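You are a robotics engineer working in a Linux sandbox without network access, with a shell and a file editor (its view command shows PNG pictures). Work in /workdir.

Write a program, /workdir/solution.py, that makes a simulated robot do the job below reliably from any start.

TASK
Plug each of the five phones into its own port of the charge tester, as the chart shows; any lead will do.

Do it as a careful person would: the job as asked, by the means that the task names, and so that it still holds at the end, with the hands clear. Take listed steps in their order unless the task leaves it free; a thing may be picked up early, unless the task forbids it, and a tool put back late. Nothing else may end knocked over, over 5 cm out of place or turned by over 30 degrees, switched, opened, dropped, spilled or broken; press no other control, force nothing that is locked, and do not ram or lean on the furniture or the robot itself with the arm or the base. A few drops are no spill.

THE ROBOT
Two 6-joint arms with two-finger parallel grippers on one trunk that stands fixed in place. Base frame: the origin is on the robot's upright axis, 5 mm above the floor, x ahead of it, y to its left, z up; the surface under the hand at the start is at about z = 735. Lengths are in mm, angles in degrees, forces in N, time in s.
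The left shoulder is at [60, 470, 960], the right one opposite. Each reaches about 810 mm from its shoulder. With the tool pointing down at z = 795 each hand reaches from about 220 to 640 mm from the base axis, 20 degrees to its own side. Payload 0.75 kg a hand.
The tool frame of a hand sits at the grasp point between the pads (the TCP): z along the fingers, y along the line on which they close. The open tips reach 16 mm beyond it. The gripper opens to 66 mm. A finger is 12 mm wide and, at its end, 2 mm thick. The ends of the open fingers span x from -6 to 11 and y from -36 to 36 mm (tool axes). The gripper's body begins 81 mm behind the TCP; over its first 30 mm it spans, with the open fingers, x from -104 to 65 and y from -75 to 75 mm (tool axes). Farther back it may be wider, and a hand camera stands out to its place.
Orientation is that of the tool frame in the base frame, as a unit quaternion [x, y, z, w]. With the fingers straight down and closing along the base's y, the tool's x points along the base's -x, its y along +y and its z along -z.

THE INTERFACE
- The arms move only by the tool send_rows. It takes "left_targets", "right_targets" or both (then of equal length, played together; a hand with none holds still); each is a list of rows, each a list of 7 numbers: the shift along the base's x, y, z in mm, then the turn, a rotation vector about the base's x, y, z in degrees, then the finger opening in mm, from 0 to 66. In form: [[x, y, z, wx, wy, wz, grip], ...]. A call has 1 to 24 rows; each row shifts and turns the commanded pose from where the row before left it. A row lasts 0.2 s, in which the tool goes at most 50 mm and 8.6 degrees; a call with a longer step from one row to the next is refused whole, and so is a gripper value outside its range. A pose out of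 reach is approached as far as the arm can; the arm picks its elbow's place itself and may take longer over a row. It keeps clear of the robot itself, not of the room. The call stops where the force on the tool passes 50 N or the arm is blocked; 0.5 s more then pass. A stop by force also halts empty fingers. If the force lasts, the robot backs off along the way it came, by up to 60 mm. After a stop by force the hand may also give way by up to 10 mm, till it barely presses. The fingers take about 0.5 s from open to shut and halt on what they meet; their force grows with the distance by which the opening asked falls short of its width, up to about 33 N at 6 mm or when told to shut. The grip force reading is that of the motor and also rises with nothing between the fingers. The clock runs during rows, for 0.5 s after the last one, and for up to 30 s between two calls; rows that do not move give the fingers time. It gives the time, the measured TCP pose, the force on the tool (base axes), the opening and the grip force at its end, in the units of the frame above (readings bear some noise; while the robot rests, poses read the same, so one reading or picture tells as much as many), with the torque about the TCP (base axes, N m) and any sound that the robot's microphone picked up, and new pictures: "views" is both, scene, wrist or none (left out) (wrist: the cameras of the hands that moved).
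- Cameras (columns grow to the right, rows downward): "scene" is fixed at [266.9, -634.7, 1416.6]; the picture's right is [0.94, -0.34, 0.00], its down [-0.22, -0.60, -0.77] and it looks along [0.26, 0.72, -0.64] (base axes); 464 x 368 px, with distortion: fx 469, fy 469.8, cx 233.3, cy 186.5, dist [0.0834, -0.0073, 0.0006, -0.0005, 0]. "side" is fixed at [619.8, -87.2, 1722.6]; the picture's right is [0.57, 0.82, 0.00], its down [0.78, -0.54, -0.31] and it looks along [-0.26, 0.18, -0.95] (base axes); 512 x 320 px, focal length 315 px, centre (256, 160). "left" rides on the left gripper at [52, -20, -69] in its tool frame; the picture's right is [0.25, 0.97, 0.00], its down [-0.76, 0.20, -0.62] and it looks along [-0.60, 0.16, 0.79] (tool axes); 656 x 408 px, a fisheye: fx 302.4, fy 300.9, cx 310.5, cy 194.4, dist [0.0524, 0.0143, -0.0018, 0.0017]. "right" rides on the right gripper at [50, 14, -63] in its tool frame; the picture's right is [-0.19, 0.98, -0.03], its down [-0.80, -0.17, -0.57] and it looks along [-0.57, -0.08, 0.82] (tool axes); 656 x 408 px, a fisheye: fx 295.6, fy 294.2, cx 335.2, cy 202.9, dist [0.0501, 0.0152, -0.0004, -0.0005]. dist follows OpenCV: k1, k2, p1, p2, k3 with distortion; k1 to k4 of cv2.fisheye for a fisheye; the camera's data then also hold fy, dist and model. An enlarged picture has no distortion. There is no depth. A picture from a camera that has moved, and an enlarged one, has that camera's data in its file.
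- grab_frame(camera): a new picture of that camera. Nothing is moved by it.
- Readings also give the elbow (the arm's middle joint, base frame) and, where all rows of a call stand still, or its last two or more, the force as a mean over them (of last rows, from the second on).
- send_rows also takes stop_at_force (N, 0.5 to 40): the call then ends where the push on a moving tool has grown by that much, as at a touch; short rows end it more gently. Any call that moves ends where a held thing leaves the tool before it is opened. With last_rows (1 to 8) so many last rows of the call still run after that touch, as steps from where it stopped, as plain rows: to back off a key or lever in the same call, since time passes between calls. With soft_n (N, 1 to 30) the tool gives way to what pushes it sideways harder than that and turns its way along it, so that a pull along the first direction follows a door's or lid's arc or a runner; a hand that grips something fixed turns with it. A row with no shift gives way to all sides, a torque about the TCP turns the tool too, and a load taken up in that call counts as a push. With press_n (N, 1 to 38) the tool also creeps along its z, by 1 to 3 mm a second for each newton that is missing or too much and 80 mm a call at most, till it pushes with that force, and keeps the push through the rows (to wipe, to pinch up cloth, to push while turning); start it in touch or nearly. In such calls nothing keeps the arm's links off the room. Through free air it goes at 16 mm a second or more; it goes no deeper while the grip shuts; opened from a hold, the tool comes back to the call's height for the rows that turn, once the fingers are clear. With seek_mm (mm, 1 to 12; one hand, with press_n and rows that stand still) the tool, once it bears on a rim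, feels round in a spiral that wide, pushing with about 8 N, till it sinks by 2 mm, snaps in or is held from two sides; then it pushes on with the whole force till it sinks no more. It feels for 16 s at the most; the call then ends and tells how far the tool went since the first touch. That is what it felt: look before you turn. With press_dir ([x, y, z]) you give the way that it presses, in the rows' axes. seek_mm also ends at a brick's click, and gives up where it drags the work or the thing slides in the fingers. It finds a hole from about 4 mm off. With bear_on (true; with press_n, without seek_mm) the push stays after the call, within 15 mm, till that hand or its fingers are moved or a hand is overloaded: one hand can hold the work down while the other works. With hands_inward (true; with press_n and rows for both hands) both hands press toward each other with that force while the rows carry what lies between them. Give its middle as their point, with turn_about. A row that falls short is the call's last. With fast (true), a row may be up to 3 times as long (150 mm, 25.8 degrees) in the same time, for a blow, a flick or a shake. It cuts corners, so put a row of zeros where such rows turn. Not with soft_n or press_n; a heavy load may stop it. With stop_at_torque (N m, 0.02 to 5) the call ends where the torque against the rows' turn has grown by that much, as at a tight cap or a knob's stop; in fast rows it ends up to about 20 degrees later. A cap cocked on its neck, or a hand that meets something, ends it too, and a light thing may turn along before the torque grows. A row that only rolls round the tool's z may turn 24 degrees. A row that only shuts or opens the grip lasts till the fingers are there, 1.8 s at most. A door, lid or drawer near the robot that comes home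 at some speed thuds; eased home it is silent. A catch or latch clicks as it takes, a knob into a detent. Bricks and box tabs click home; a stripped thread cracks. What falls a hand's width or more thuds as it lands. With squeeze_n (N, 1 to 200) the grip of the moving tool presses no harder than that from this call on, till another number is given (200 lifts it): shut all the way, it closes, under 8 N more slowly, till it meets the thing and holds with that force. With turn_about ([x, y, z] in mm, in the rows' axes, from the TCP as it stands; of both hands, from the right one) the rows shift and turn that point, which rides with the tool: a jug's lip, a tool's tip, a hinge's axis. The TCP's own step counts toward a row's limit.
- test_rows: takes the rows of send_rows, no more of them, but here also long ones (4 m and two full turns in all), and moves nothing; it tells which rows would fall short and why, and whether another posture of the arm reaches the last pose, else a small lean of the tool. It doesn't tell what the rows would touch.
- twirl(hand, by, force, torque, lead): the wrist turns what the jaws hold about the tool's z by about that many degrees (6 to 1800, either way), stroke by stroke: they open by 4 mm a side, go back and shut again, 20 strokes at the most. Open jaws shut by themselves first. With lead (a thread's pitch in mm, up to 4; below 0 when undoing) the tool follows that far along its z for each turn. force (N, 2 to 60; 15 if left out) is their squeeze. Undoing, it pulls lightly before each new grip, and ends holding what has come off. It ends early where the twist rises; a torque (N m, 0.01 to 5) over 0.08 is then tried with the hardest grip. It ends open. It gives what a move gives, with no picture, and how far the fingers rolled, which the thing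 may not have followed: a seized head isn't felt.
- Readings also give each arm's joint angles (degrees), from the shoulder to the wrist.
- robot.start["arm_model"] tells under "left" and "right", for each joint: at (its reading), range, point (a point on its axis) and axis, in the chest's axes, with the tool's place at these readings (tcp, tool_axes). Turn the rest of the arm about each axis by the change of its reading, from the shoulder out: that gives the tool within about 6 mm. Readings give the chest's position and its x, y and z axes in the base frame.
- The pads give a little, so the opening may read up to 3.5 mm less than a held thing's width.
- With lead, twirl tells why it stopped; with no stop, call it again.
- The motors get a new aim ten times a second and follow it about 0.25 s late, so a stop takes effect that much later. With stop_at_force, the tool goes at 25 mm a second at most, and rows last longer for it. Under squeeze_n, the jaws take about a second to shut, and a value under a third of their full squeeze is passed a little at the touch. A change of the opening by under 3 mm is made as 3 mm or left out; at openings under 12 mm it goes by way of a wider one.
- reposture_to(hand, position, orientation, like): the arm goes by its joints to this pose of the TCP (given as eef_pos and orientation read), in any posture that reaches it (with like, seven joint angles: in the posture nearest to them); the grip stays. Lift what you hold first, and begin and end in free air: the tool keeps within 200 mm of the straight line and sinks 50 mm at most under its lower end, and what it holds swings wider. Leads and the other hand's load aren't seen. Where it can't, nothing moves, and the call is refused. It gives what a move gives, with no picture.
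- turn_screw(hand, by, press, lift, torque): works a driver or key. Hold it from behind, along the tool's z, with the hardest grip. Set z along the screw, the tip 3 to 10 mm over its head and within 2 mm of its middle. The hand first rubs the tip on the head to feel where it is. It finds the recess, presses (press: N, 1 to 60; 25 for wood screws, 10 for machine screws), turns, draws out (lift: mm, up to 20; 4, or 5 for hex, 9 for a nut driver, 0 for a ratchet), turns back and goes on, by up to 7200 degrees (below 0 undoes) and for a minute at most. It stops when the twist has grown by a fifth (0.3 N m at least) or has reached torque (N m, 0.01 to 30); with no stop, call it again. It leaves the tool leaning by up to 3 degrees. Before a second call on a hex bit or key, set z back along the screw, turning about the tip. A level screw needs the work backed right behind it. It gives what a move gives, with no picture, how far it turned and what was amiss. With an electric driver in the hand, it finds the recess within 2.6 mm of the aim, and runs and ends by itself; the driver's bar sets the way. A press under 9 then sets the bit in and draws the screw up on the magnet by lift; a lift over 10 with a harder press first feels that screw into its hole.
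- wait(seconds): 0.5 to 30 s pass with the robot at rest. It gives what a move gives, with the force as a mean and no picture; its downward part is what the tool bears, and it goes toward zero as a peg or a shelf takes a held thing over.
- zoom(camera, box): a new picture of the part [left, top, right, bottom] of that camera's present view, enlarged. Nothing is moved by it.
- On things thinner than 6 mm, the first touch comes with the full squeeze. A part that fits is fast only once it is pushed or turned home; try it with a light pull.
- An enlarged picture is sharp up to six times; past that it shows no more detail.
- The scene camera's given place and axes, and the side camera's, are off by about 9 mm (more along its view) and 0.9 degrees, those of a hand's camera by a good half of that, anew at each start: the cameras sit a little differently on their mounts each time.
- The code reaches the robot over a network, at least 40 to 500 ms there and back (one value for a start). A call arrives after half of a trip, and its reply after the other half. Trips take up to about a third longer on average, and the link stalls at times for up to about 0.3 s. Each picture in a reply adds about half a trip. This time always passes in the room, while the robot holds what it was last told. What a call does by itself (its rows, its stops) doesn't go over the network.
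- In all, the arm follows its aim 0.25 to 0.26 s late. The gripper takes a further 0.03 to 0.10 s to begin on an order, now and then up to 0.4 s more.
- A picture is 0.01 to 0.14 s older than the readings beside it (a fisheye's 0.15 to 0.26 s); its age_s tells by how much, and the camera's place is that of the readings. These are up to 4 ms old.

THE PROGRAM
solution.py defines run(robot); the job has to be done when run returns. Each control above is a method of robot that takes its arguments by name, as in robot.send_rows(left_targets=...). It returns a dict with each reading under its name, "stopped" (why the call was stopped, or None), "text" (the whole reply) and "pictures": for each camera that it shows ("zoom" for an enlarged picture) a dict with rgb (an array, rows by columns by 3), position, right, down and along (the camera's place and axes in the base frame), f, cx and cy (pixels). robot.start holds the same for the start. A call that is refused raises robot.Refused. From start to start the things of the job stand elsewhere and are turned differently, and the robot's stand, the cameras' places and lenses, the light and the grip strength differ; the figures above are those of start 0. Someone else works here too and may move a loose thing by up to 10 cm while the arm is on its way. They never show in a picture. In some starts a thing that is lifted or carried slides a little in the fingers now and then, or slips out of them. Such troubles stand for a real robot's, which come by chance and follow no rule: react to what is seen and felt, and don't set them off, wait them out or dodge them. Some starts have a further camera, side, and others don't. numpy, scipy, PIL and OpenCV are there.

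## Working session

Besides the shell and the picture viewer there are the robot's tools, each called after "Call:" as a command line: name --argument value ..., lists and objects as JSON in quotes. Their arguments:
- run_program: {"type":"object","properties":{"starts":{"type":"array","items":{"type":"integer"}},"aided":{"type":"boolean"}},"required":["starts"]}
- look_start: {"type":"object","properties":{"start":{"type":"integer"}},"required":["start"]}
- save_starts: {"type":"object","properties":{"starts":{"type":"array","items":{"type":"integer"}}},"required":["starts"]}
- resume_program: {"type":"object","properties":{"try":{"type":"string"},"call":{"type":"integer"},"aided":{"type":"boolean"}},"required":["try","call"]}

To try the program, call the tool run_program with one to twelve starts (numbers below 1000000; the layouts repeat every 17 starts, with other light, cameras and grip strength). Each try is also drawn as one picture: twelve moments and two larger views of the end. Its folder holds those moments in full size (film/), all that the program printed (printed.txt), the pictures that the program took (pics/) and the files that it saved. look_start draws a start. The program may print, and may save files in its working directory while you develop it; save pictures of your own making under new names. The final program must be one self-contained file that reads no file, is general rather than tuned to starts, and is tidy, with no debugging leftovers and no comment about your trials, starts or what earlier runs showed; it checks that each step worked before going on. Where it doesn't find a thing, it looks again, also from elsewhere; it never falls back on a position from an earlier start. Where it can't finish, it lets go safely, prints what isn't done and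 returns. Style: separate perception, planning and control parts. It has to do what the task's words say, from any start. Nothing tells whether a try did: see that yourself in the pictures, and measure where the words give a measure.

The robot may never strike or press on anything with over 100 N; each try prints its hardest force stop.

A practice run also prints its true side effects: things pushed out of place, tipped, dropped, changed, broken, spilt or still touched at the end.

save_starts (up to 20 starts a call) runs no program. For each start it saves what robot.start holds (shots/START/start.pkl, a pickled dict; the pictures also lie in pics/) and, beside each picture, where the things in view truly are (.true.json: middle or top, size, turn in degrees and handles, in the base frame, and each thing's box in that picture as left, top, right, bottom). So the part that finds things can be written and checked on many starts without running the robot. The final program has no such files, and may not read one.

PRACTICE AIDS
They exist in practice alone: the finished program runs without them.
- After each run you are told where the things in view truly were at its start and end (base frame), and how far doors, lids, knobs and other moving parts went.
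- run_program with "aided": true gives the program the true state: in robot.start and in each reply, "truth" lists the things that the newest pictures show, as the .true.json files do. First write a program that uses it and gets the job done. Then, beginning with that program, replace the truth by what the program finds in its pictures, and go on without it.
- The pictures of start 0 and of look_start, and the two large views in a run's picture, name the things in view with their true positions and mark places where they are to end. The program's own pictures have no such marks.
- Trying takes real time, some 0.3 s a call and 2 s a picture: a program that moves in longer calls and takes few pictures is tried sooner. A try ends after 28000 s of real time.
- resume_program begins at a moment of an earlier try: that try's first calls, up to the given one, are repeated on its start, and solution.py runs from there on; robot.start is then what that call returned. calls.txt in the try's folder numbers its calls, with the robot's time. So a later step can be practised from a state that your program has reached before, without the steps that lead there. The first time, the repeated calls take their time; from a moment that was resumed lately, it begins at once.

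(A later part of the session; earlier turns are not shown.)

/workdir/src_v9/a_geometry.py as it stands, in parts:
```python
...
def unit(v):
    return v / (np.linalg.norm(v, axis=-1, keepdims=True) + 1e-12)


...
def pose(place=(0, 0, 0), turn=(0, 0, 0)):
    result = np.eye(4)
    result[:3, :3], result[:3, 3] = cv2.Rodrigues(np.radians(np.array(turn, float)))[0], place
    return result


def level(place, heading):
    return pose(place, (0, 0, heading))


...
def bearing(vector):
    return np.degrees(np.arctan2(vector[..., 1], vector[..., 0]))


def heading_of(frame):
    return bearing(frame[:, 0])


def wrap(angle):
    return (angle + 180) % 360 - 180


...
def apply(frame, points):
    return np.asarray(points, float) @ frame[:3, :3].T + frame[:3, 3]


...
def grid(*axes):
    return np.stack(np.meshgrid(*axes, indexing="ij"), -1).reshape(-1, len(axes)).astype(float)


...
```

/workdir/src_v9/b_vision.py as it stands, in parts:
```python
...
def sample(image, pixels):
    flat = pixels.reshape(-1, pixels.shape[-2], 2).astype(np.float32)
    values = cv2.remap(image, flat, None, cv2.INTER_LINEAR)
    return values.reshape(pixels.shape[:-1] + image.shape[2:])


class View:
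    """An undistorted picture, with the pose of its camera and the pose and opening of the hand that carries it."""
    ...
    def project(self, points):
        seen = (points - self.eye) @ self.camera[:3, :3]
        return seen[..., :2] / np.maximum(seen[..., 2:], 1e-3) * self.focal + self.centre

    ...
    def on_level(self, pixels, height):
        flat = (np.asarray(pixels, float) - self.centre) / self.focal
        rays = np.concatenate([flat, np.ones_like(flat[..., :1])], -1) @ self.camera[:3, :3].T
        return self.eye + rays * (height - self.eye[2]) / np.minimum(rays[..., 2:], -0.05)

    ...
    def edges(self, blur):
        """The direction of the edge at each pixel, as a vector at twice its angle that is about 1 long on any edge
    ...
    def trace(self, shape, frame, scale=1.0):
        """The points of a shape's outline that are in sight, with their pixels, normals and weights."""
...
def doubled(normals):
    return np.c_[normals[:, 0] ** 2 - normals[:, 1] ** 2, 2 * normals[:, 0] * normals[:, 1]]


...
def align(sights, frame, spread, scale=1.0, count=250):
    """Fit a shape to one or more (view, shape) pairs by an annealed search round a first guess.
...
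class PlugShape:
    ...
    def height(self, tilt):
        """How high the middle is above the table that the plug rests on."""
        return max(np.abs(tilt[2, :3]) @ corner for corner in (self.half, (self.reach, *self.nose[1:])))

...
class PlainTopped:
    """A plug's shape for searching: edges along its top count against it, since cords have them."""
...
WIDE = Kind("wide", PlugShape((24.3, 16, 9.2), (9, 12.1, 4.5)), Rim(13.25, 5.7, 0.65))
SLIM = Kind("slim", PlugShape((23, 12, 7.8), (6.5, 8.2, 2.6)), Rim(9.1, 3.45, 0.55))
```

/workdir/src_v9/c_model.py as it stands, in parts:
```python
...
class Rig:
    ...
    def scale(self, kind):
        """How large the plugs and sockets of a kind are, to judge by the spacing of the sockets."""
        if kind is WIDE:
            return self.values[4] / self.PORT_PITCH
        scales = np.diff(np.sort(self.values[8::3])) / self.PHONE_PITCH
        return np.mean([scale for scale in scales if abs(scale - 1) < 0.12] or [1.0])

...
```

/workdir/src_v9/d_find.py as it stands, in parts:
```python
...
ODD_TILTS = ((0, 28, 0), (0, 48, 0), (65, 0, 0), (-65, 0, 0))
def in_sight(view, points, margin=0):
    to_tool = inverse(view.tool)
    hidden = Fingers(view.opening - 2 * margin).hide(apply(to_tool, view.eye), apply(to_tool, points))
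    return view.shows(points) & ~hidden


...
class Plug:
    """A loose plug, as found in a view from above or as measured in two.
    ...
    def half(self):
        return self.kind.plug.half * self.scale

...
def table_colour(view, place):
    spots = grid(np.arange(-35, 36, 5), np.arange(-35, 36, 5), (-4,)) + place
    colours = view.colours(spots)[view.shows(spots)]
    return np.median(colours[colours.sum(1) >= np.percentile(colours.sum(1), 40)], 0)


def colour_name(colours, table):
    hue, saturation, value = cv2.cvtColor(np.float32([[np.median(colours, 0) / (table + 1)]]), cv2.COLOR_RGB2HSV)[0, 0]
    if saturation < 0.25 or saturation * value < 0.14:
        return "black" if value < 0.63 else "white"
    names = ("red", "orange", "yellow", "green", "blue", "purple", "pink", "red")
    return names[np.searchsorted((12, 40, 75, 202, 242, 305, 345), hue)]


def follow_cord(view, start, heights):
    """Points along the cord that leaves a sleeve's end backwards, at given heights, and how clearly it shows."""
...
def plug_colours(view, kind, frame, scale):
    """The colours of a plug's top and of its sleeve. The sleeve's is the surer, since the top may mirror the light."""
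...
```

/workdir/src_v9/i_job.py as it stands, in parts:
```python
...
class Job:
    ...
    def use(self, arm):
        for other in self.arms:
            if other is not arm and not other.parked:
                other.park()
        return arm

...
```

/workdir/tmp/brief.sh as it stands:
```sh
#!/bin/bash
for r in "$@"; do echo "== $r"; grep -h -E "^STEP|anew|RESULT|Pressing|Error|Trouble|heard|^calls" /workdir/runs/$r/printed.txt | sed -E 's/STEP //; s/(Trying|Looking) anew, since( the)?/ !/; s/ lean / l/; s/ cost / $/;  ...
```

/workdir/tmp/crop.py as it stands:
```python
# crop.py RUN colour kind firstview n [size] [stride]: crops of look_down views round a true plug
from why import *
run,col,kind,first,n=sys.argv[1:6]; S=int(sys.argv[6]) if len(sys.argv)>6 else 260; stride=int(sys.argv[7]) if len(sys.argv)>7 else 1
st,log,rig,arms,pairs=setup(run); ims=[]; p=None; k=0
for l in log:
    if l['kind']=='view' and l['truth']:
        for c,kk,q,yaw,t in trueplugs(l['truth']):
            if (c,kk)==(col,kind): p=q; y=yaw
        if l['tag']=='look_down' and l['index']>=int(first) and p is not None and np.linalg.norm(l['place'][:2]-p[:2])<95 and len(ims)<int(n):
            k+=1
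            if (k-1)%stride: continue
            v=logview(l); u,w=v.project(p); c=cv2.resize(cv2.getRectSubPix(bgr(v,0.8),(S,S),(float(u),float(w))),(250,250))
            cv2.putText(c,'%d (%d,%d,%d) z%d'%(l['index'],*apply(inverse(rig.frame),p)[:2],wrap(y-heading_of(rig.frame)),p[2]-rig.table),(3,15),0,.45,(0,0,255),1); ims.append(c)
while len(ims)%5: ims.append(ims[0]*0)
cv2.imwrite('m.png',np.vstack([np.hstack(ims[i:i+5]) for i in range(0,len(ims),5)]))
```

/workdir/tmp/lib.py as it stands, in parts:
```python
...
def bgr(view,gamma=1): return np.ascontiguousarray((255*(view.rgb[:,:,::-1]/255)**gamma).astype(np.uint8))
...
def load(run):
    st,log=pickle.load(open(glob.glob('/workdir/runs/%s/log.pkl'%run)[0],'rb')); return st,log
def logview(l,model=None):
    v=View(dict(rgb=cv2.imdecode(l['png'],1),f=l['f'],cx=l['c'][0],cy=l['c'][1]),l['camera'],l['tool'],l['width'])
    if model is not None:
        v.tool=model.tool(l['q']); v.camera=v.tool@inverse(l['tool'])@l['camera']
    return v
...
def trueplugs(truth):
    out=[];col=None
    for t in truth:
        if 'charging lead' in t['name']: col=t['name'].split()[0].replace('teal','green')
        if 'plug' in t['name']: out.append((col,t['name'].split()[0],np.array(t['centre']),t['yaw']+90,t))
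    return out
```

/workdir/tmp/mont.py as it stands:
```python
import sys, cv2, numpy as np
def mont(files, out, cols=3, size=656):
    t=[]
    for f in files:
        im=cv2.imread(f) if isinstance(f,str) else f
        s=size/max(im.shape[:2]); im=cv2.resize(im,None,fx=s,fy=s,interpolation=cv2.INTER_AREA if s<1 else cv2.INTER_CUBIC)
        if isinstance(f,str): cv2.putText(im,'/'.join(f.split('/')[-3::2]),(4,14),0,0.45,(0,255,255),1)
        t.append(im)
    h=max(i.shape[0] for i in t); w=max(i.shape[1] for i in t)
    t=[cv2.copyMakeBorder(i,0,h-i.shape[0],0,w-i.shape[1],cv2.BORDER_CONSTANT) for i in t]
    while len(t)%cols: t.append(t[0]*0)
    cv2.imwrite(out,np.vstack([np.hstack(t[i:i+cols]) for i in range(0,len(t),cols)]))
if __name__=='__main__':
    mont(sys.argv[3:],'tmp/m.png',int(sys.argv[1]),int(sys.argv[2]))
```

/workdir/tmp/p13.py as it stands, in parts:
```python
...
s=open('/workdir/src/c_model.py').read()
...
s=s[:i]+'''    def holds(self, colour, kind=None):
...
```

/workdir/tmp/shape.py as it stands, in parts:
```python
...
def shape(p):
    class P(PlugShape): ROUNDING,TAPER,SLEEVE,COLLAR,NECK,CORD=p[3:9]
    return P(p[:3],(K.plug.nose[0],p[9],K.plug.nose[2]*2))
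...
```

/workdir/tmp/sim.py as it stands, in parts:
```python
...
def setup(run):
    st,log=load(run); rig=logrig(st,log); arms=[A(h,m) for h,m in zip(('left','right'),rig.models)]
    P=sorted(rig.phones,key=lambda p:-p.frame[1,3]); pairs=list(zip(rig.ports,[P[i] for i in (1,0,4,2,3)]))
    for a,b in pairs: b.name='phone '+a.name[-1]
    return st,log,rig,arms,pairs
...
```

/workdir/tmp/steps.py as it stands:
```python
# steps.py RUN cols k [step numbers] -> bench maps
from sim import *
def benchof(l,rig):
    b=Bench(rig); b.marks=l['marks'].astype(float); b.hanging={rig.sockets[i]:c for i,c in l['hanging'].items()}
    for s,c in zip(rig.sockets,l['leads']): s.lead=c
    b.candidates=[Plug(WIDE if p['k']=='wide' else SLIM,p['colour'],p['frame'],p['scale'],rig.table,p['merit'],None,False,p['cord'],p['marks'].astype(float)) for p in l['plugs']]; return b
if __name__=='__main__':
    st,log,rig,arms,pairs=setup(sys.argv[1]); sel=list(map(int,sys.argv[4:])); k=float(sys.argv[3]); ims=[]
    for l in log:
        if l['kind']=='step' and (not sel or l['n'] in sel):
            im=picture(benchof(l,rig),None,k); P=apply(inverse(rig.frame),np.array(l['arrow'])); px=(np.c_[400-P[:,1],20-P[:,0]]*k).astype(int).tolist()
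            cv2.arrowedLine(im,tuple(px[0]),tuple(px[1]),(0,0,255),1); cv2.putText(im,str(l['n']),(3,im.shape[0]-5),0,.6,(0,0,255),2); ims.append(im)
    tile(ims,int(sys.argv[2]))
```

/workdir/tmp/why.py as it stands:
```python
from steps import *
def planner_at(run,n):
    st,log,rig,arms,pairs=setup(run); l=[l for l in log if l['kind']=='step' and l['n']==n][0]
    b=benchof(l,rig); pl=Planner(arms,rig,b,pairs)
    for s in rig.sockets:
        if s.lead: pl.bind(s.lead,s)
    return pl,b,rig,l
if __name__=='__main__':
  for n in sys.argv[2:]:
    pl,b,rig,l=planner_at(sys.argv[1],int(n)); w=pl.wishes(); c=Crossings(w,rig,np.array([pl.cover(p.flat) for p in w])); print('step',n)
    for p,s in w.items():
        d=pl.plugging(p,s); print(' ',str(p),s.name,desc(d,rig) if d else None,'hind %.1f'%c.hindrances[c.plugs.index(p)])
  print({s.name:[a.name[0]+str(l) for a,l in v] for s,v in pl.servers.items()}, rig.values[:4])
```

```bash
cd /workdir && W=110 tmp/brief.sh 034_start179 034_start181; cd tmp && python3 crop.py 034_start179 black slim 100 10 380 2
```

```text
== 034_start179
0 v40 purple-s.60 (-48,-253,-6) r b l28 $0.2>ph3
1 v45 purple-w.63 (-64,-151,16) r b l22 $2.3>(-49,-182,8)
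2 v49 green-s.62 (-105,-127,-9) r b l28 $0.3>ph5
3 v54 green-w.64 (-75,-2,34) r b l28 $2.1>p5
4 v59 purple-w.73 (-49,-181,6) r b l28 $2.2>p3
5 v64 white-s.51 (-113,228,-43) l b l22 $4.6>ph2
6 v70 blue-s.59 (-70,49,-64) l b l28 $5.9>ph1
7 v75 blue-w.63 (-10,139,-18) l b l40 $7.8>p1
8 v81 white-w.53 (-113,249,-67) l b l10 $19.4>(-106,213,-58)
9 v87 black-w.51 (-160,155,97) l b l22 [ 5. 16.] $6.3>(-134,177,75)
10 v107 white-w.58 (-102,216,-61) l b l45 $5.8>p2
11 v112 black-w.59 (-133,177,79) r b l34 [3. 6.] $14.0>p4
 ! black wide plug lies otherwise than it seemed to.
12 v123 black-s.37! (-138,165,31) r cord@-107 l12 $15.0>(-151,104,31)
13 v125 black-w.59 (-181,112,109) r b l28 [2. 4.] $17.8>p4
14 v136 black-s.51 (-62,-9,15) r b l22 [16. 10.] $25.7>(-78,21,15)
 ! black slim plug lies otherwise than it seemed to.
15 v154 black-s.30 (-62,-7,19) r b l10 [16.  6.] $34.8>(-78,21,18)
 ! black slim plug lies otherwise than it seemed to.
16 v164 black-s.53 (-61,-9,11) r b l34 [16.  5.] $35.4>(-78,21,15)
 ! black slim plug is not where it seemed to be.
RESULT empty ['ph 4'] steps 17 sweeps 12
calls 722 real 3214 cpu 895 sim 2101
== 034_start181
0 v44 purple-w.54 (-5,-168,-40) r cord@-35 l12 $1.8>(-55,-124,-33)
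1 v46 purple-s.50 (-56,-221,-60) r b l28 $0.1>ph3
2 v54 white-w.52 (-83,274,35) l b l22 $5.2>(-189,297,57)
3 v58 white-s.47 (-67,241,16) l b l34 $2.6>ph2
4 v64 blue-s.59 (-130,113,-11) l b l45 [ 2. 16.] $4.6>ph1
 ! a finger did not get down beside the blue slim plug.
5 v67 blue-s.67 (-130,110,-13) l b l40 [10. 16.] $5.0>ph1
6 v73 purple-w.59 (-57,-118,-45) r b l22 $5.5>(-49,-98,-21)
7 v76 green-s.66 (-54,-49,8) r b l28 $1.9>ph5
8 v82 green-w.60 (-95,1,47) r b l22 $2.6>p5
9 v87 purple-w.64 (-43,-97,-1) r b l28 $1.9>p3
10 v94 black-w.62 (-75,69,0) r b l22 $5.6>(-105,-2,-31)
11 v98 blue-w.66 (-117,127,-13) r b l28 $1.5>p1
12 v103 black-s.58 (-76,25,-1) r b l45 $4.8>ph4
13 v108 black-w.55 (-88,-1,-70) r body@-7 l28 $1.6>p4
14 v115 white-w.55 (-184,353,132) l cord@-35 l12 $18.8>(-164,357,127)
15 v117 white-w.48 (-153,368,115) l b l10 $15.0>(-189,117,-97)
 ! left arm cannot reach.
   [call 517] ['heard: thud']
16 v121 white-w.56 (-163,389,103) l b l34 $7.7>(-189,105,-59)
 ! left arm gets no view of [598.  36. 745.].
18 v143 white-w.29! (-169,115,-106) r body@0 l22 [14. 16.] $20.1>(-147,21,-97)
RESULT empty ['port 2'] steps 19 sweeps 12
calls 750 real 3513 cpu 1060 sim 2333
```

View /workdir/tmp/m.png

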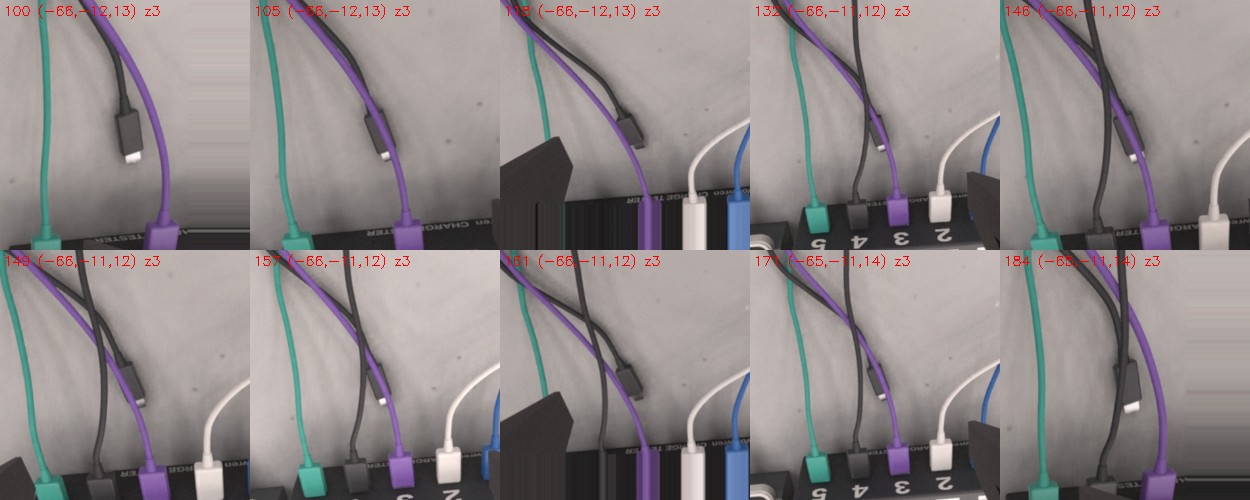

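```bash
cd /workdir/tmp && python3 steps.py 034_start179 2 0.8 0 3 4 5 7 11 && cp m.png m1.png; grep -E "^  top|^STEP" ../runs/034_start179/printed.txt | head -60 | grep -E "bla-|STEP" | sed -E 's/^(STEP [0-9]+) c[0-9]+ (v[0-9]+ \w+ \w+).*/\1 \2/; s/ (pur|gre|whi|blu)-[sw]!?:[0-9.]+//g; s/  top//' | paste -sd' ' | fold -w 200
```

```text
 35 bla-s:0.59  36 bla-s:0.59  37 bla-s:0.59 bla-w:0.56  38 bla-w:0.54 STEP 0 v40 purple slim STEP 1 v45 purple wide  48 bla-s:0.59 STEP 2 v49 green slim  53 bla-s:0.58 STEP 3 v54 green wide STEP 4 v5
9 purple wide  63 bla-w:0.43 STEP 5 v64 white slim  69 bla-w:0.56 bla-s:0.39 STEP 6 v70 blue slim  74 bla-w:0.40 bla-s:0.28 STEP 7 v75 blue wide  79 bla-w:0.53  80 bla-w:0.55 STEP 8 v81 white wide  85
 bla-w:0.53  86 bla-w:0.51 STEP 9 v87 black wide  90 bla-w:0.69  94 bla-s:0.35  95 bla-w:0.66  96 bla-w:0.59  100 bla-s:0.60  101 bla-s:0.37  102 bla-w:0.61  106 bla-w:0.69 STEP 10 v107 white wide  11
1 bla-w:0.59 STEP 11 v112 black wide  114 bla-w:0.54 bla-w!:0.30  117 bla-s:0.32 bla-w:0.33  118 bla-s:0.52  119 bla-w:0.57  122 bla-w:0.47 bla-s!:0.37 STEP 12 v123 black slim  123 bla-w:0.49
```

View /workdir/tmp/m1.png

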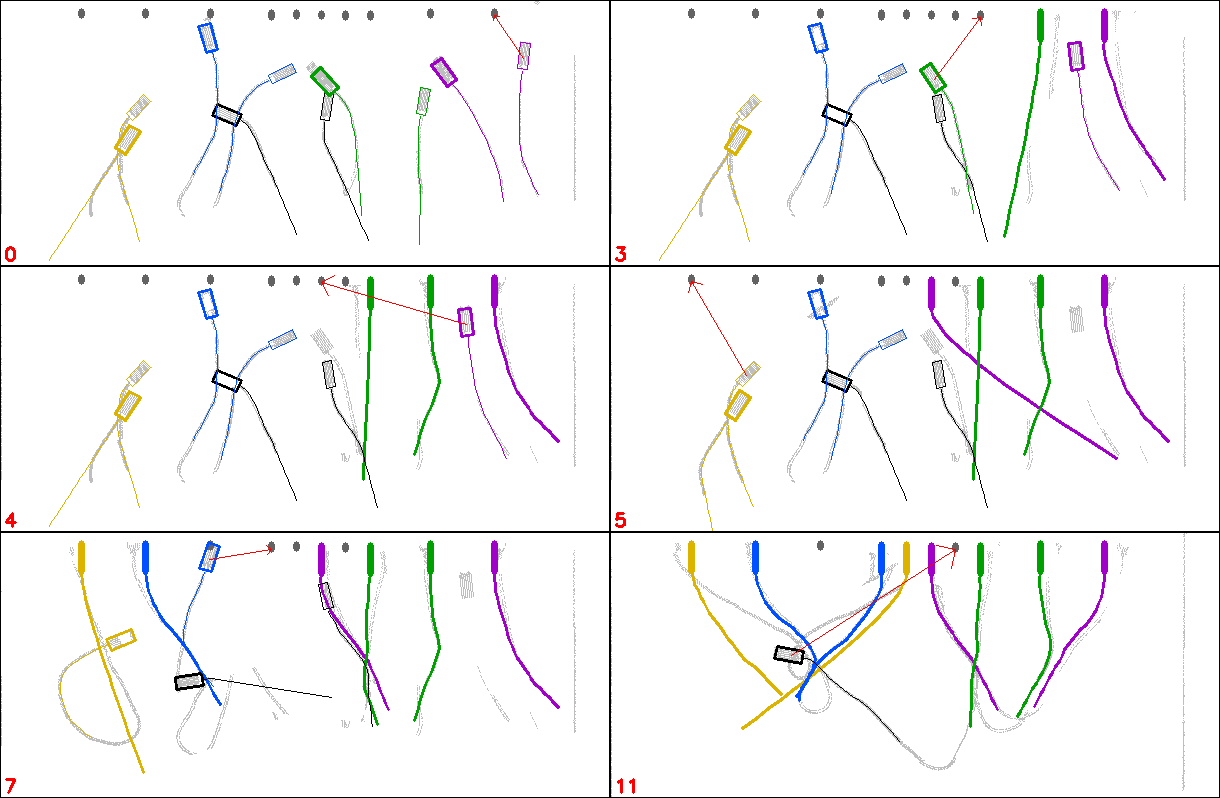

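```bash
cd /workdir/tmp && cat t84.py; cat sim.py | head -30; python3 - <<'E'
import glob,os,pickle
import collections
c=collections.Counter()
for f in sorted(glob.glob('/workdir/runs/0[1-3][0-9]_*/log.pkl')):
    r=f.split('/')[-2]
    if r[:3]>='017': c[r[:3]]+=1
print(c)
E
df -h /workdir | tail -1; free -g | head -2
```

```text
# recall / false positives of find_plugs on logged aided views
from why import *
runs=sys.argv[1:]; N=F=T=0; t0=time.time(); G=[]
for run in runs:
    st,log,rig,arms,pairs=setup(run); k=0; V=[]
    for x in log:
        if x['kind']=='view' and x['tag']=='look_down' and x['truth']: V.append(x)
        if x['kind']=='step':
            for s,c in zip(rig.sockets,x['leads']): s.lead=c
            for y in V:
                k+=1
                if k%3: continue
                v=logview(y); ps=find_plugs(v,rig,[],[])
                tr=[(t['name'][:4],np.array(t['centre'])) for t in y['truth'] if 'plug' in t['name'] and t['centre'][2]<rig.table+14]
                for nm,p in tr:
                    if np.linalg.norm((p-y['place'])[:2])<85:
                        N+=1; ok=any(q.kind.name==nm and np.linalg.norm((q.place-p)[:2])<14 for q in ps); T+=ok
                f=[q for q in ps if not any(np.linalg.norm((q.place-p)[:2])<14 for _,p in tr)]; F+=len(f); G+=[(run[-3:],y['index'],str(q)[:-5],round(q.merit,2)) for q in f]
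            V=[]
print(T,'/',N,'false',F,G,'%.0fs'%(time.time()-t0))
# offline planner check: sim.py RUN lastview  -> replays top views up to lastview, prints the plan under an ideal world
from lib import *
class A:
    def __init__(s,h,m): s.name=h; s.side=1 if h=='left' else -1; s.model=m; s.chain=m.chain
def setup(run):
    st,log=load(run); rig=logrig(st,log); arms=[A(h,m) for h,m in zip(('left','right'),rig.models)]
    P=sorted(rig.phones,key=lambda p:-p.frame[1,3]); pairs=list(zip(rig.ports,[P[i] for i in (1,0,4,2,3)]))
    for a,b in pairs: b.name='phone '+a.name[-1]
    return st,log,rig,arms,pairs
def desc(s,rig):
    p=s.pinch; R=lambda F:'(%d,%d,%d)'%(*apply(inverse(rig.frame),F[:3,3])[:2],wrap(heading_of(F)-heading_of(rig.frame)))
    return '%-16s %s %s %s@%d lean %d gaps %s cost %.1f -> %s'%(str(p.plug)[:-5],R(p.plug.frame),s.arm.name[0],p.part,p.spot[0,3],p.lean,p.gaps.round(),s.cost,s.socket.name if s.rest is None else 'REST'+R(s.rest))
def picture(bench,step=None,k=1.3):
    rig=bench.rig; im=np.full((int(330*k),int(760*k),3),255,np.uint8)
    px=lambda P:(np.c_[400-apply(inverse(rig.frame),P)[:,1],20-apply(inverse(rig.frame),P)[:,0]]*k).astype(np.int32)
    for u in px(bench.marks): cv2.circle(im,tuple(u.tolist()),0,(190,190,190),-1)
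    C=dict(white=(0,180,220),blue=(255,80,0),black=(0,0,0),green=(0,160,0),purple=(200,0,160))
    for s in rig.sockets:
        cv2.polylines(im,[px(apply(s.frame,[(5,0,0),(-30 if s.lead else 0,0,0)]))],False,C.get(s.lead,(99,99,99)),6)
        if s in bench.hanging: cv2.polylines(im,[px(bench.hanging[s])],False,C.get(s.lead,(0,0,255)),2)
    for p in bench.loose_plugs():
        cv2.polylines(im,[px(p.cord)],False,C.get(p.colour,(0,0,255)),1); cv2.polylines(im,[px(p.corners[[0,1,5,4]])],True,C.get(p.colour,(0,0,255)),1+(p.kind is WIDE))
    if step:
        cv2.arrowedLine(im,*[tuple(u) for u in px(np.array([(step.pinch.plug.frame@step.pinch.spot)[:3,3],step.socket.frame[:3,3] if step.goal is None else apply(step.goal,CORNER)])).tolist()],(0,0,255),1)
    return im
def play(bench,pl,n=16,show=True):
    ims=[]; rig=bench.rig; out=[]
    for i in range(n):
        t=time.time(); s=pl.next_step(); ims.append(picture(bench,s,.7))
        if not s: break
Counter({'020': 12, '021': 12, '022': 12, '028': 12, '033': 12, '034': 12, '019': 9, '017': 8, '023': 2, '024': 2, '025': 2, '018': 1, '026': 1, '027': 1, '029': 1, '030': 1, '031': 1, '032': 1})
/dev/vda        252G   14G   68G  17% /
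               total        used        free      shared  buff/cache   available
Mem:               3           0           3           0           0           3
```

```bash
cd /workdir/tmp && cat > mkdata.py <<'E'
# dataset of candidate plugs (cropped views) with labels from the truth
from why import *
import os
def cropview(v,place,R=150):
    u,w=np.round(v.project(place)).astype(int); l,t=max(u-R,0),max(w-R,0)
    v.edges(1)
    return dict(rgb=v.rgb[t:w+R,l:u+R].astype(np.uint8),e=v._edges[0][t:w+R,l:u+R].astype(np.float16),f=v.focal,c=v.centre-(l,t),camera=v.camera,tool=v.tool,opening=v.opening)
rng=np.random.default_rng(0)
for f in sys.argv[1:]:
    run=f.split('/')[-1]; out=[]
    try: st,log,rig,arms,pairs=setup(run)
    except Exception as e: print(run,e); continue
    V={l['index']:l for l in log if l['kind']=='view' and l['tag']=='look_down' and l['truth']}
    F=collections.defaultdict(list)
    for l in log:
        if l['kind']=='fit' and l['what']=='top': F[l['view']].append(l)
    for i,l in V.items():
        T=trueplugs(l['truth']); v=None; C=[]
        for c in F[i]:
            near=[t for t in T if np.linalg.norm(np.cross(t[2]+(0,0,2)-l['camera'][:3,3],unit(c['frame'][:3,3]-l['camera'][:3,3])))<14]
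            same=[t for t in near if t[0]==c['col'] and abs(wrap(t[3]-heading_of(c['frame'])))<30]
            if not same: label='false'
            elif same[0][2][2]>rig.table+25: label='seated'
            else: label='true' if any(t[1]==c['k'] for t in same) else 'kind'
            if label=='true' and c['merit']>0.47 and rng.random()>0.15: continue
            C.append((label,c['k'],c['col'],c['frame'],c['merit']))
        for col,k,p,yaw,t in T:
            if p[2]<rig.table+14 and np.linalg.norm((p-l['place'])[:2])<95 and not any(c['col']==col and c['k']==k and np.linalg.norm((c['frame'][:3,3]-p)[:2])<14 for c in F[i]):
                v=v or logview(l); K=WIDE if k=='wide' else SLIM
                g=level((*p[:2],rig.table+K.plug.half[2]*rig.scale(K)),yaw)
                if in_sight(v,Plug(K,'',g,1).corners,3).all():
                    fits=[align([(v,PlainTopped(K.plug))],level((*p[:2],rig.table+K.plug.height(pose(turn=tu))),yaw)@pose(turn=tu),[3.5,3.5,0,10*any(tu),6*any(tu),5,0.015],rig.scale(K),count=200) for tu in ((0,0,0),)+ODD_TILTS]
                    j=np.argmax([f.quality-0.09*(j>0) for j,f in enumerate(fits)])
                    C.append(('missed',k,col,fits[j].frame,0))
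        for label,k,col,frame,merit in C:
            v=v or logview(l); K=WIDE if k=='wide' else SLIM; s=rig.scale(K)
            neck,middle=v.on_level(v.project(apply(frame,[(-K.plug.half[0]*s-8,0,0),(0,0,0)])),rig.table+4)
            cord,cm=follow_cord(v,level(neck,bearing(middle-neck)),[rig.table+2.5]*20)
            out.append(dict(run=run,view=i,label=label,k=k,col=col,frame=frame,merit=merit,scale=s,table=rig.table,cord=cord,cm=cm,crop=cropview(v,frame[:3,3],110)))
    pickle.dump(out,open('data/%s.pkl'%run,'wb'))
E
mkdir -p data; R=$(ls -d ../runs/0{20,21,22,28,34}_*); (timeout 570 python3 mkdata.py $(echo "$R" | sed -n 1~2p) & timeout 570 python3 mkdata.py $(echo "$R" | sed -n 2~2p); wait); ls data | wc -l; du -sh data
cat > dl.py <<'E'
from lib import *
D=[d for f in sorted(glob.glob('/workdir/tmp/data/*.pkl')) for d in pickle.load(open(f,'rb'))]
def dview(d):
    c=d['crop']; v=View(dict(rgb=c['rgb'],f=c['f'],cx=c['c'][0],cy=c['c'][1]),c['camera'],c['tool'],c['opening']); v._edges[0]=c['e'].astype(np.float32); return v
def kind(d): return WIDE if d['k']=='wide' else SLIM
def sheet(L,texts=None,cols=12,S=104,name='m.png'):
    ims=[]
    for j,d in enumerate(L):
        v=dview(d); im=bgr(v,0.8); px=v.project(apply(d['frame'],[(0,0,0),(25,0,0),(0,25,0)])); n=int(2.4*np.linalg.norm(px[1:]-px[0],axis=1).max())
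        for u in v.trace(kind(d).plug,d['frame'],d['scale'])[1][::3]: cv2.circle(im,tuple(np.round(u).astype(int).tolist()),0,(0,0,255),-1)
        c=cv2.resize(cv2.getRectSubPix(im,(n,n),tuple(map(float,px[0]))),(S,S),interpolation=cv2.INTER_AREA)
        cv2.putText(c,texts[j] if texts else '%s%s %.2f'%(d['col'][:3],d['k'][0],d['merit']),(1,10),0,.36,(0,255,255),1); ims.append(c)
    while len(ims)%cols: ims.append(ims[0]*0)
    cv2.imwrite(name,np.vstack([np.hstack(ims[i:i+cols]) for i in range(0,len(ims),cols)]))
if __name__=='__main__':
    for lab in ('true','kind','missed','false','seated'): print(lab,dict(collections.Counter(d['col'] for d in D if d['label']==lab)))
E
python3 dl.py
```

```text
60
825M	data
true {'green': 211, 'purple': 170, 'black': 400, 'white': 516, 'blue': 237}
kind {'blue': 42, 'black': 45, 'purple': 45, 'white': 31, 'green': 67}
missed {'black': 59, 'purple': 3, 'white': 44, 'blue': 34, 'green': 8}
false {'green': 14, 'black': 153, 'purple': 40, 'white': 142, 'blue': 34, 'orange': 2, 'red': 3, 'yellow': 1}
seated {'blue': 121, 'white': 77, 'purple': 92, 'green': 15, 'black': 57}
```

```bash
cd /workdir/tmp && cat > t91.py <<'E'
from dl import *
rng=np.random.default_rng(1)
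L=[d for d in D if d['label']=='false']; L=[L[i] for i in sorted(rng.permutation(len(L))[:48])]
M=[d for d in D if d['label']=='missed']; M=[M[i] for i in sorted(rng.permutation(len(M))[:48])]
sheet(L+M,cols=12,S=116)
E
python3 t91.py
```

```text
(no output)
```

View /workdir/tmp/m.png

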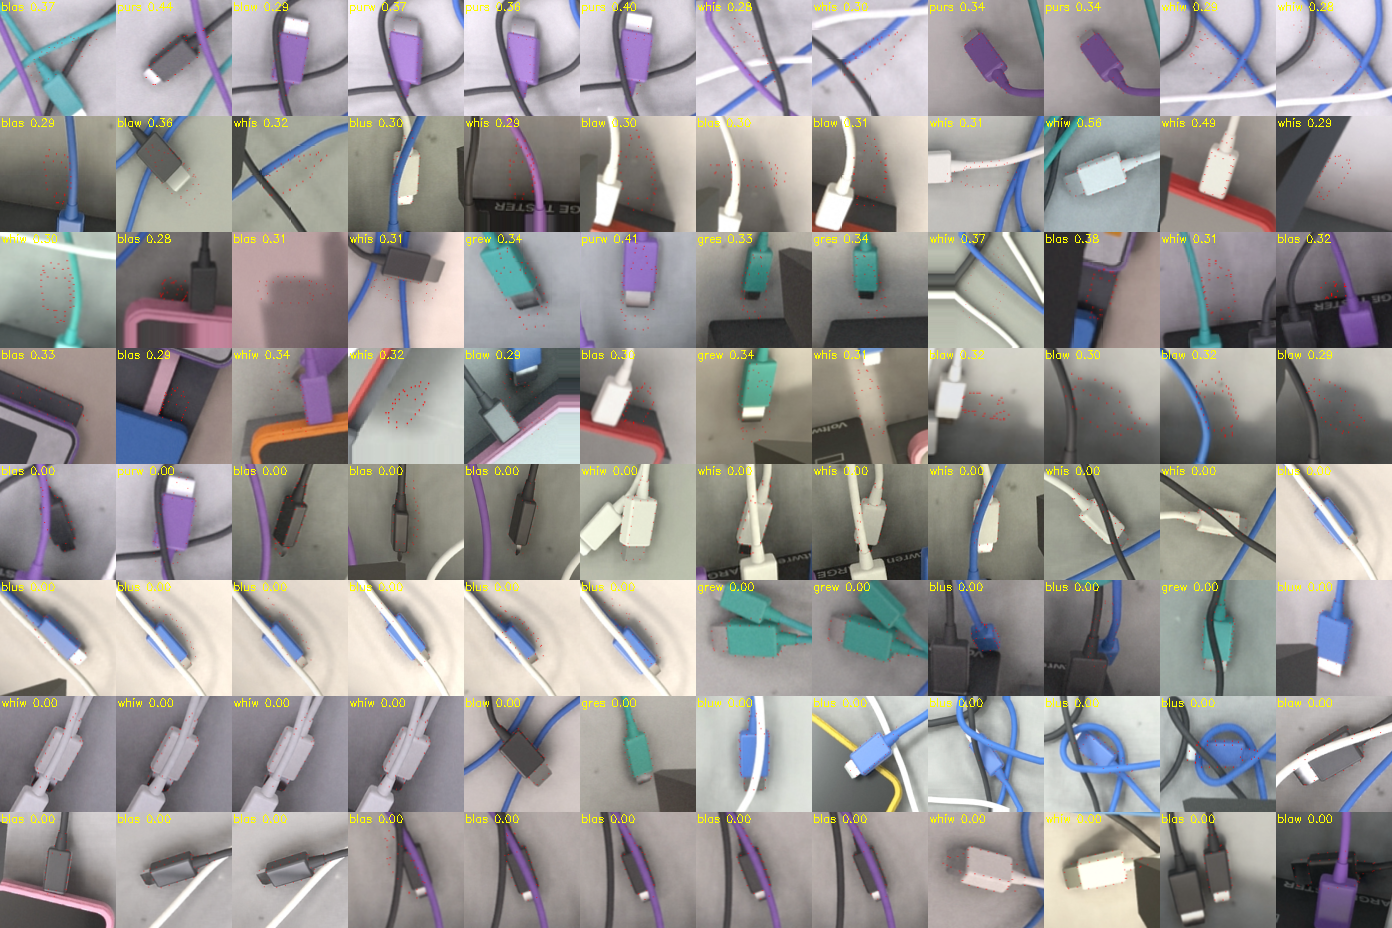

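```bash
cd /workdir/tmp && cat > feat.py <<'E'
from dl import *
def features(d):
    v=dview(d); K=kind(d); fr=d['frame']; s=d['scale']; F={}
    pts,px,n,w=v.trace(PlainTopped(K.plug),fr,s); e=(sample(v.edges(1),px)*doubled(n)).sum(1)
    F['q']=e@w; pos=w>0; F['qpos']=e[pos]@w[pos]; F['qneg']=e[~pos]@w[~pos]
    pts,px,n,w,e=[a[pos] for a in (pts,px,n,w,e)]; h=K.plug.half
    tail=pts[:,0]<-h[0]-0.1; nose=pts[:,0]>h[0]+0.1; body=~tail&~nose
    ax=v.project(apply(fr,[(0,0,0),(10,0,0)])); al=unit(ax[1]-ax[0]); side=np.sign((px-ax[0])@(al[::-1]*(1,-1)))
    end=body&(np.abs(n@al)>0.6)
    parts=dict(l=body&~end&(side>0),r=body&~end&(side<0),f=end&(pts[:,0]>0),b=end&(pts[:,0]<0),n=nose,tl=tail&(side>0),tr=tail&(side<0))
    P={k:(e[m]@w[m])/(w[m].sum()+1e-9) for k,m in parts.items()}
    F['smin']=min(P['l'],P['r']); F['smax']=max(P['l'],P['r']); F['tmin']=min(P['tl'],P['tr']); F['tmax']=max(P['tl'],P['tr']); F['front']=P['f']; F['back']=P['b']; F['nose']=P['n']
    F['geo']=np.mean(np.sqrt(np.clip(list(P.values()),0,1)))**2
    F['cm']=min(d['cm'],0.95)
    mm=v.focal/np.linalg.norm(v.eye-fr[:3,3]); sm=cv2.GaussianBlur(v.rgb,(0,0),1)
    a,b=[sample(sm,px+n*mm*k) for k in (0.9,-0.9)]
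    con=(np.abs(a-b)/(np.maximum(a,b)+10)).max(1); F['con']=np.minimum(con/0.12,1)@w; F['con2']=np.minimum(con/0.25,1)@w
    F['econ']=(np.minimum(con/0.12,1)*e)@w
    F['tcon']=min(np.minimum(con/0.15,1)[parts[k]].mean() for k in ('tl','tr')) if parts['tl'].any() and parts['tr'].any() else 0
    top,sl=plug_colours(v,K,fr,s); F['differ']=top!=sl; F['white']=d['col']=='white'; F['black']=d['col']=='black'; F['odd']=fr[2,2]<0.95; F['slim']=K is SLIM
    x,y,z=h*s; T=table_colour(v,fr[:3,3])
    names=lambda spots:np.array([colour_name(c[None],T) for c in sample(sm,v.project(apply(fr,spots)))])
    F['fill']=np.mean(names(grid(np.linspace(2-x,x-2,6),np.linspace(1.5-y,y-1.5,5),(z/2,)))==d['col'])
    F['sfill']=np.mean(names(grid(-x-np.arange(2,9),(-0.8,0.8),(1,)))==d['col'])
    nc=sample(sm,v.project(apply(fr,grid(x+np.array([2,3,4]),(-2,0,2),(1,))))); F['nosec']=min(np.abs(np.log((np.median(nc,0).sum()+10)/(T.sum()+10))),0.3)/0.3
    return F
X=[features(d) for d in D]; pickle.dump(X,open('feat.pkl','wb'))
E
cat > lr.py <<'E'
from dl import *
from scipy.optimize import minimize
X=pickle.load(open('feat.pkl','rb')); lab=np.array([d['label'] for d in D]); use=np.isin(lab,('true','missed','false'))
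y=(lab!='false')*2-1.; q=np.array([x['q'] for x in X]); use&=~((lab=='false')&(q>0.47))&~((lab=='missed')&(q<0.2))
def auc(s,y):
    r=s.argsort().argsort(); n=(y>0).sum(); return (r[y>0].sum()-n*(n-1)/2)/n/(y<0).sum()
def rep(name,s): t=np.percentile(s[use&(y<0)],85); print('%-40s auc %.3f recall@15%%: true %.2f missed %.2f thr %.2f'%(name,auc(s[use],y[use]),(s[use&(lab=='true')]>t).mean(),(s[use&(lab=='missed')]>t).mean(),t))
def fit(keys):
    A=np.array([[float(x[k]) for k in keys]+[1] for x in X]); f=lambda w:-np.log(0.02+0.96/(1+np.exp(-np.clip(y[use]*(A[use]@w),-30,30)))).sum()+2e-3*w@w
    r=minimize(f,np.zeros(A.shape[1])); return r.fun,r.x,A@r.x
col=lambda k:np.array([float(x[k]) for x in X])
if __name__=='__main__':
    rep('present',col('q')-.12*col('differ')-.06*col('white')-.02*col('slim')-.09*col('odd')+.25*(col('cm')-.8))
    keys=[]
    for i in range(8):
        k=min((k for k in X[0] if k not in keys),key=lambda k:fit(keys+[k])[0]); keys.append(k); L,w,s=fit(keys); rep('%s %.0f'%(k,L),s); print('    ',w)
E
python3 feat.py && python3 lr.py
```

```text
present                                  auc 0.874 recall@15%: true 0.86 missed 0.16 thr 0.35
con2 558                                 auc 0.920 recall@15%: true 0.87 missed 0.83 thr 1.82
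     [11.78 -6.47]
smin 470                                 auc 0.943 recall@15%: true 0.89 missed 0.74 thr 1.87
     [ 7.57  5.38 -5.99]
back 448                                 auc 0.948 recall@15%: true 0.90 missed 0.75 thr 1.71
     [ 5.74  6.34  2.68 -5.59]
cm 432                                   auc 0.952 recall@15%: true 0.92 missed 0.75 thr 1.56
     [ 5.71  6.5   3.1   3.46 -8.59]
nosec 421                                auc 0.956 recall@15%: true 0.92 missed 0.77 thr 1.42
     [ 7.08  6.05  2.95  3.7  -1.59 -8.31]
slim 408                                 auc 0.957 recall@15%: true 0.94 missed 0.79 thr 1.18
     [ 8.55  6.1   2.63  3.69 -1.74 -1.21 -8.53]
odd 398                                  auc 0.959 recall@15%: true 0.94 missed 0.82 thr 1.06
     [ 8.99  6.42  2.69  4.04 -1.48 -1.48 -1.57 -9.05]
differ 391                               auc 0.957 recall@15%: true 0.94 missed 0.83 thr 1.00
     [ 8.97  6.52  2.84  4.13 -1.59 -1.52 -1.58  2.46 -9.15]
```

```bash
cd /workdir/tmp && cat > t92.py <<'E'
from lr import *
L,w,s=fit(['con2','smin','qpos','cm','odd']); rep('x',s); print(w)
F=[i for i in np.argsort(-s) if lab[i]=='false' and use[i]][20:92]; T=[i for i in np.argsort(s) if lab[i] in('true','missed') and use[i]][:36]
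sheet([D[i] for i in F+T],['%s%s %.1f'%(D[i]['col'][:3],D[i]['k'][0],s[i]) for i in F+T],cols=12,S=100)
E
python3 t92.py
```

```text
x                                        auc 0.949 recall@15%: true 0.91 missed 0.76 thr 1.62
[ 8.31  5.68 -1.66  2.66 -1.2  -8.05]
```

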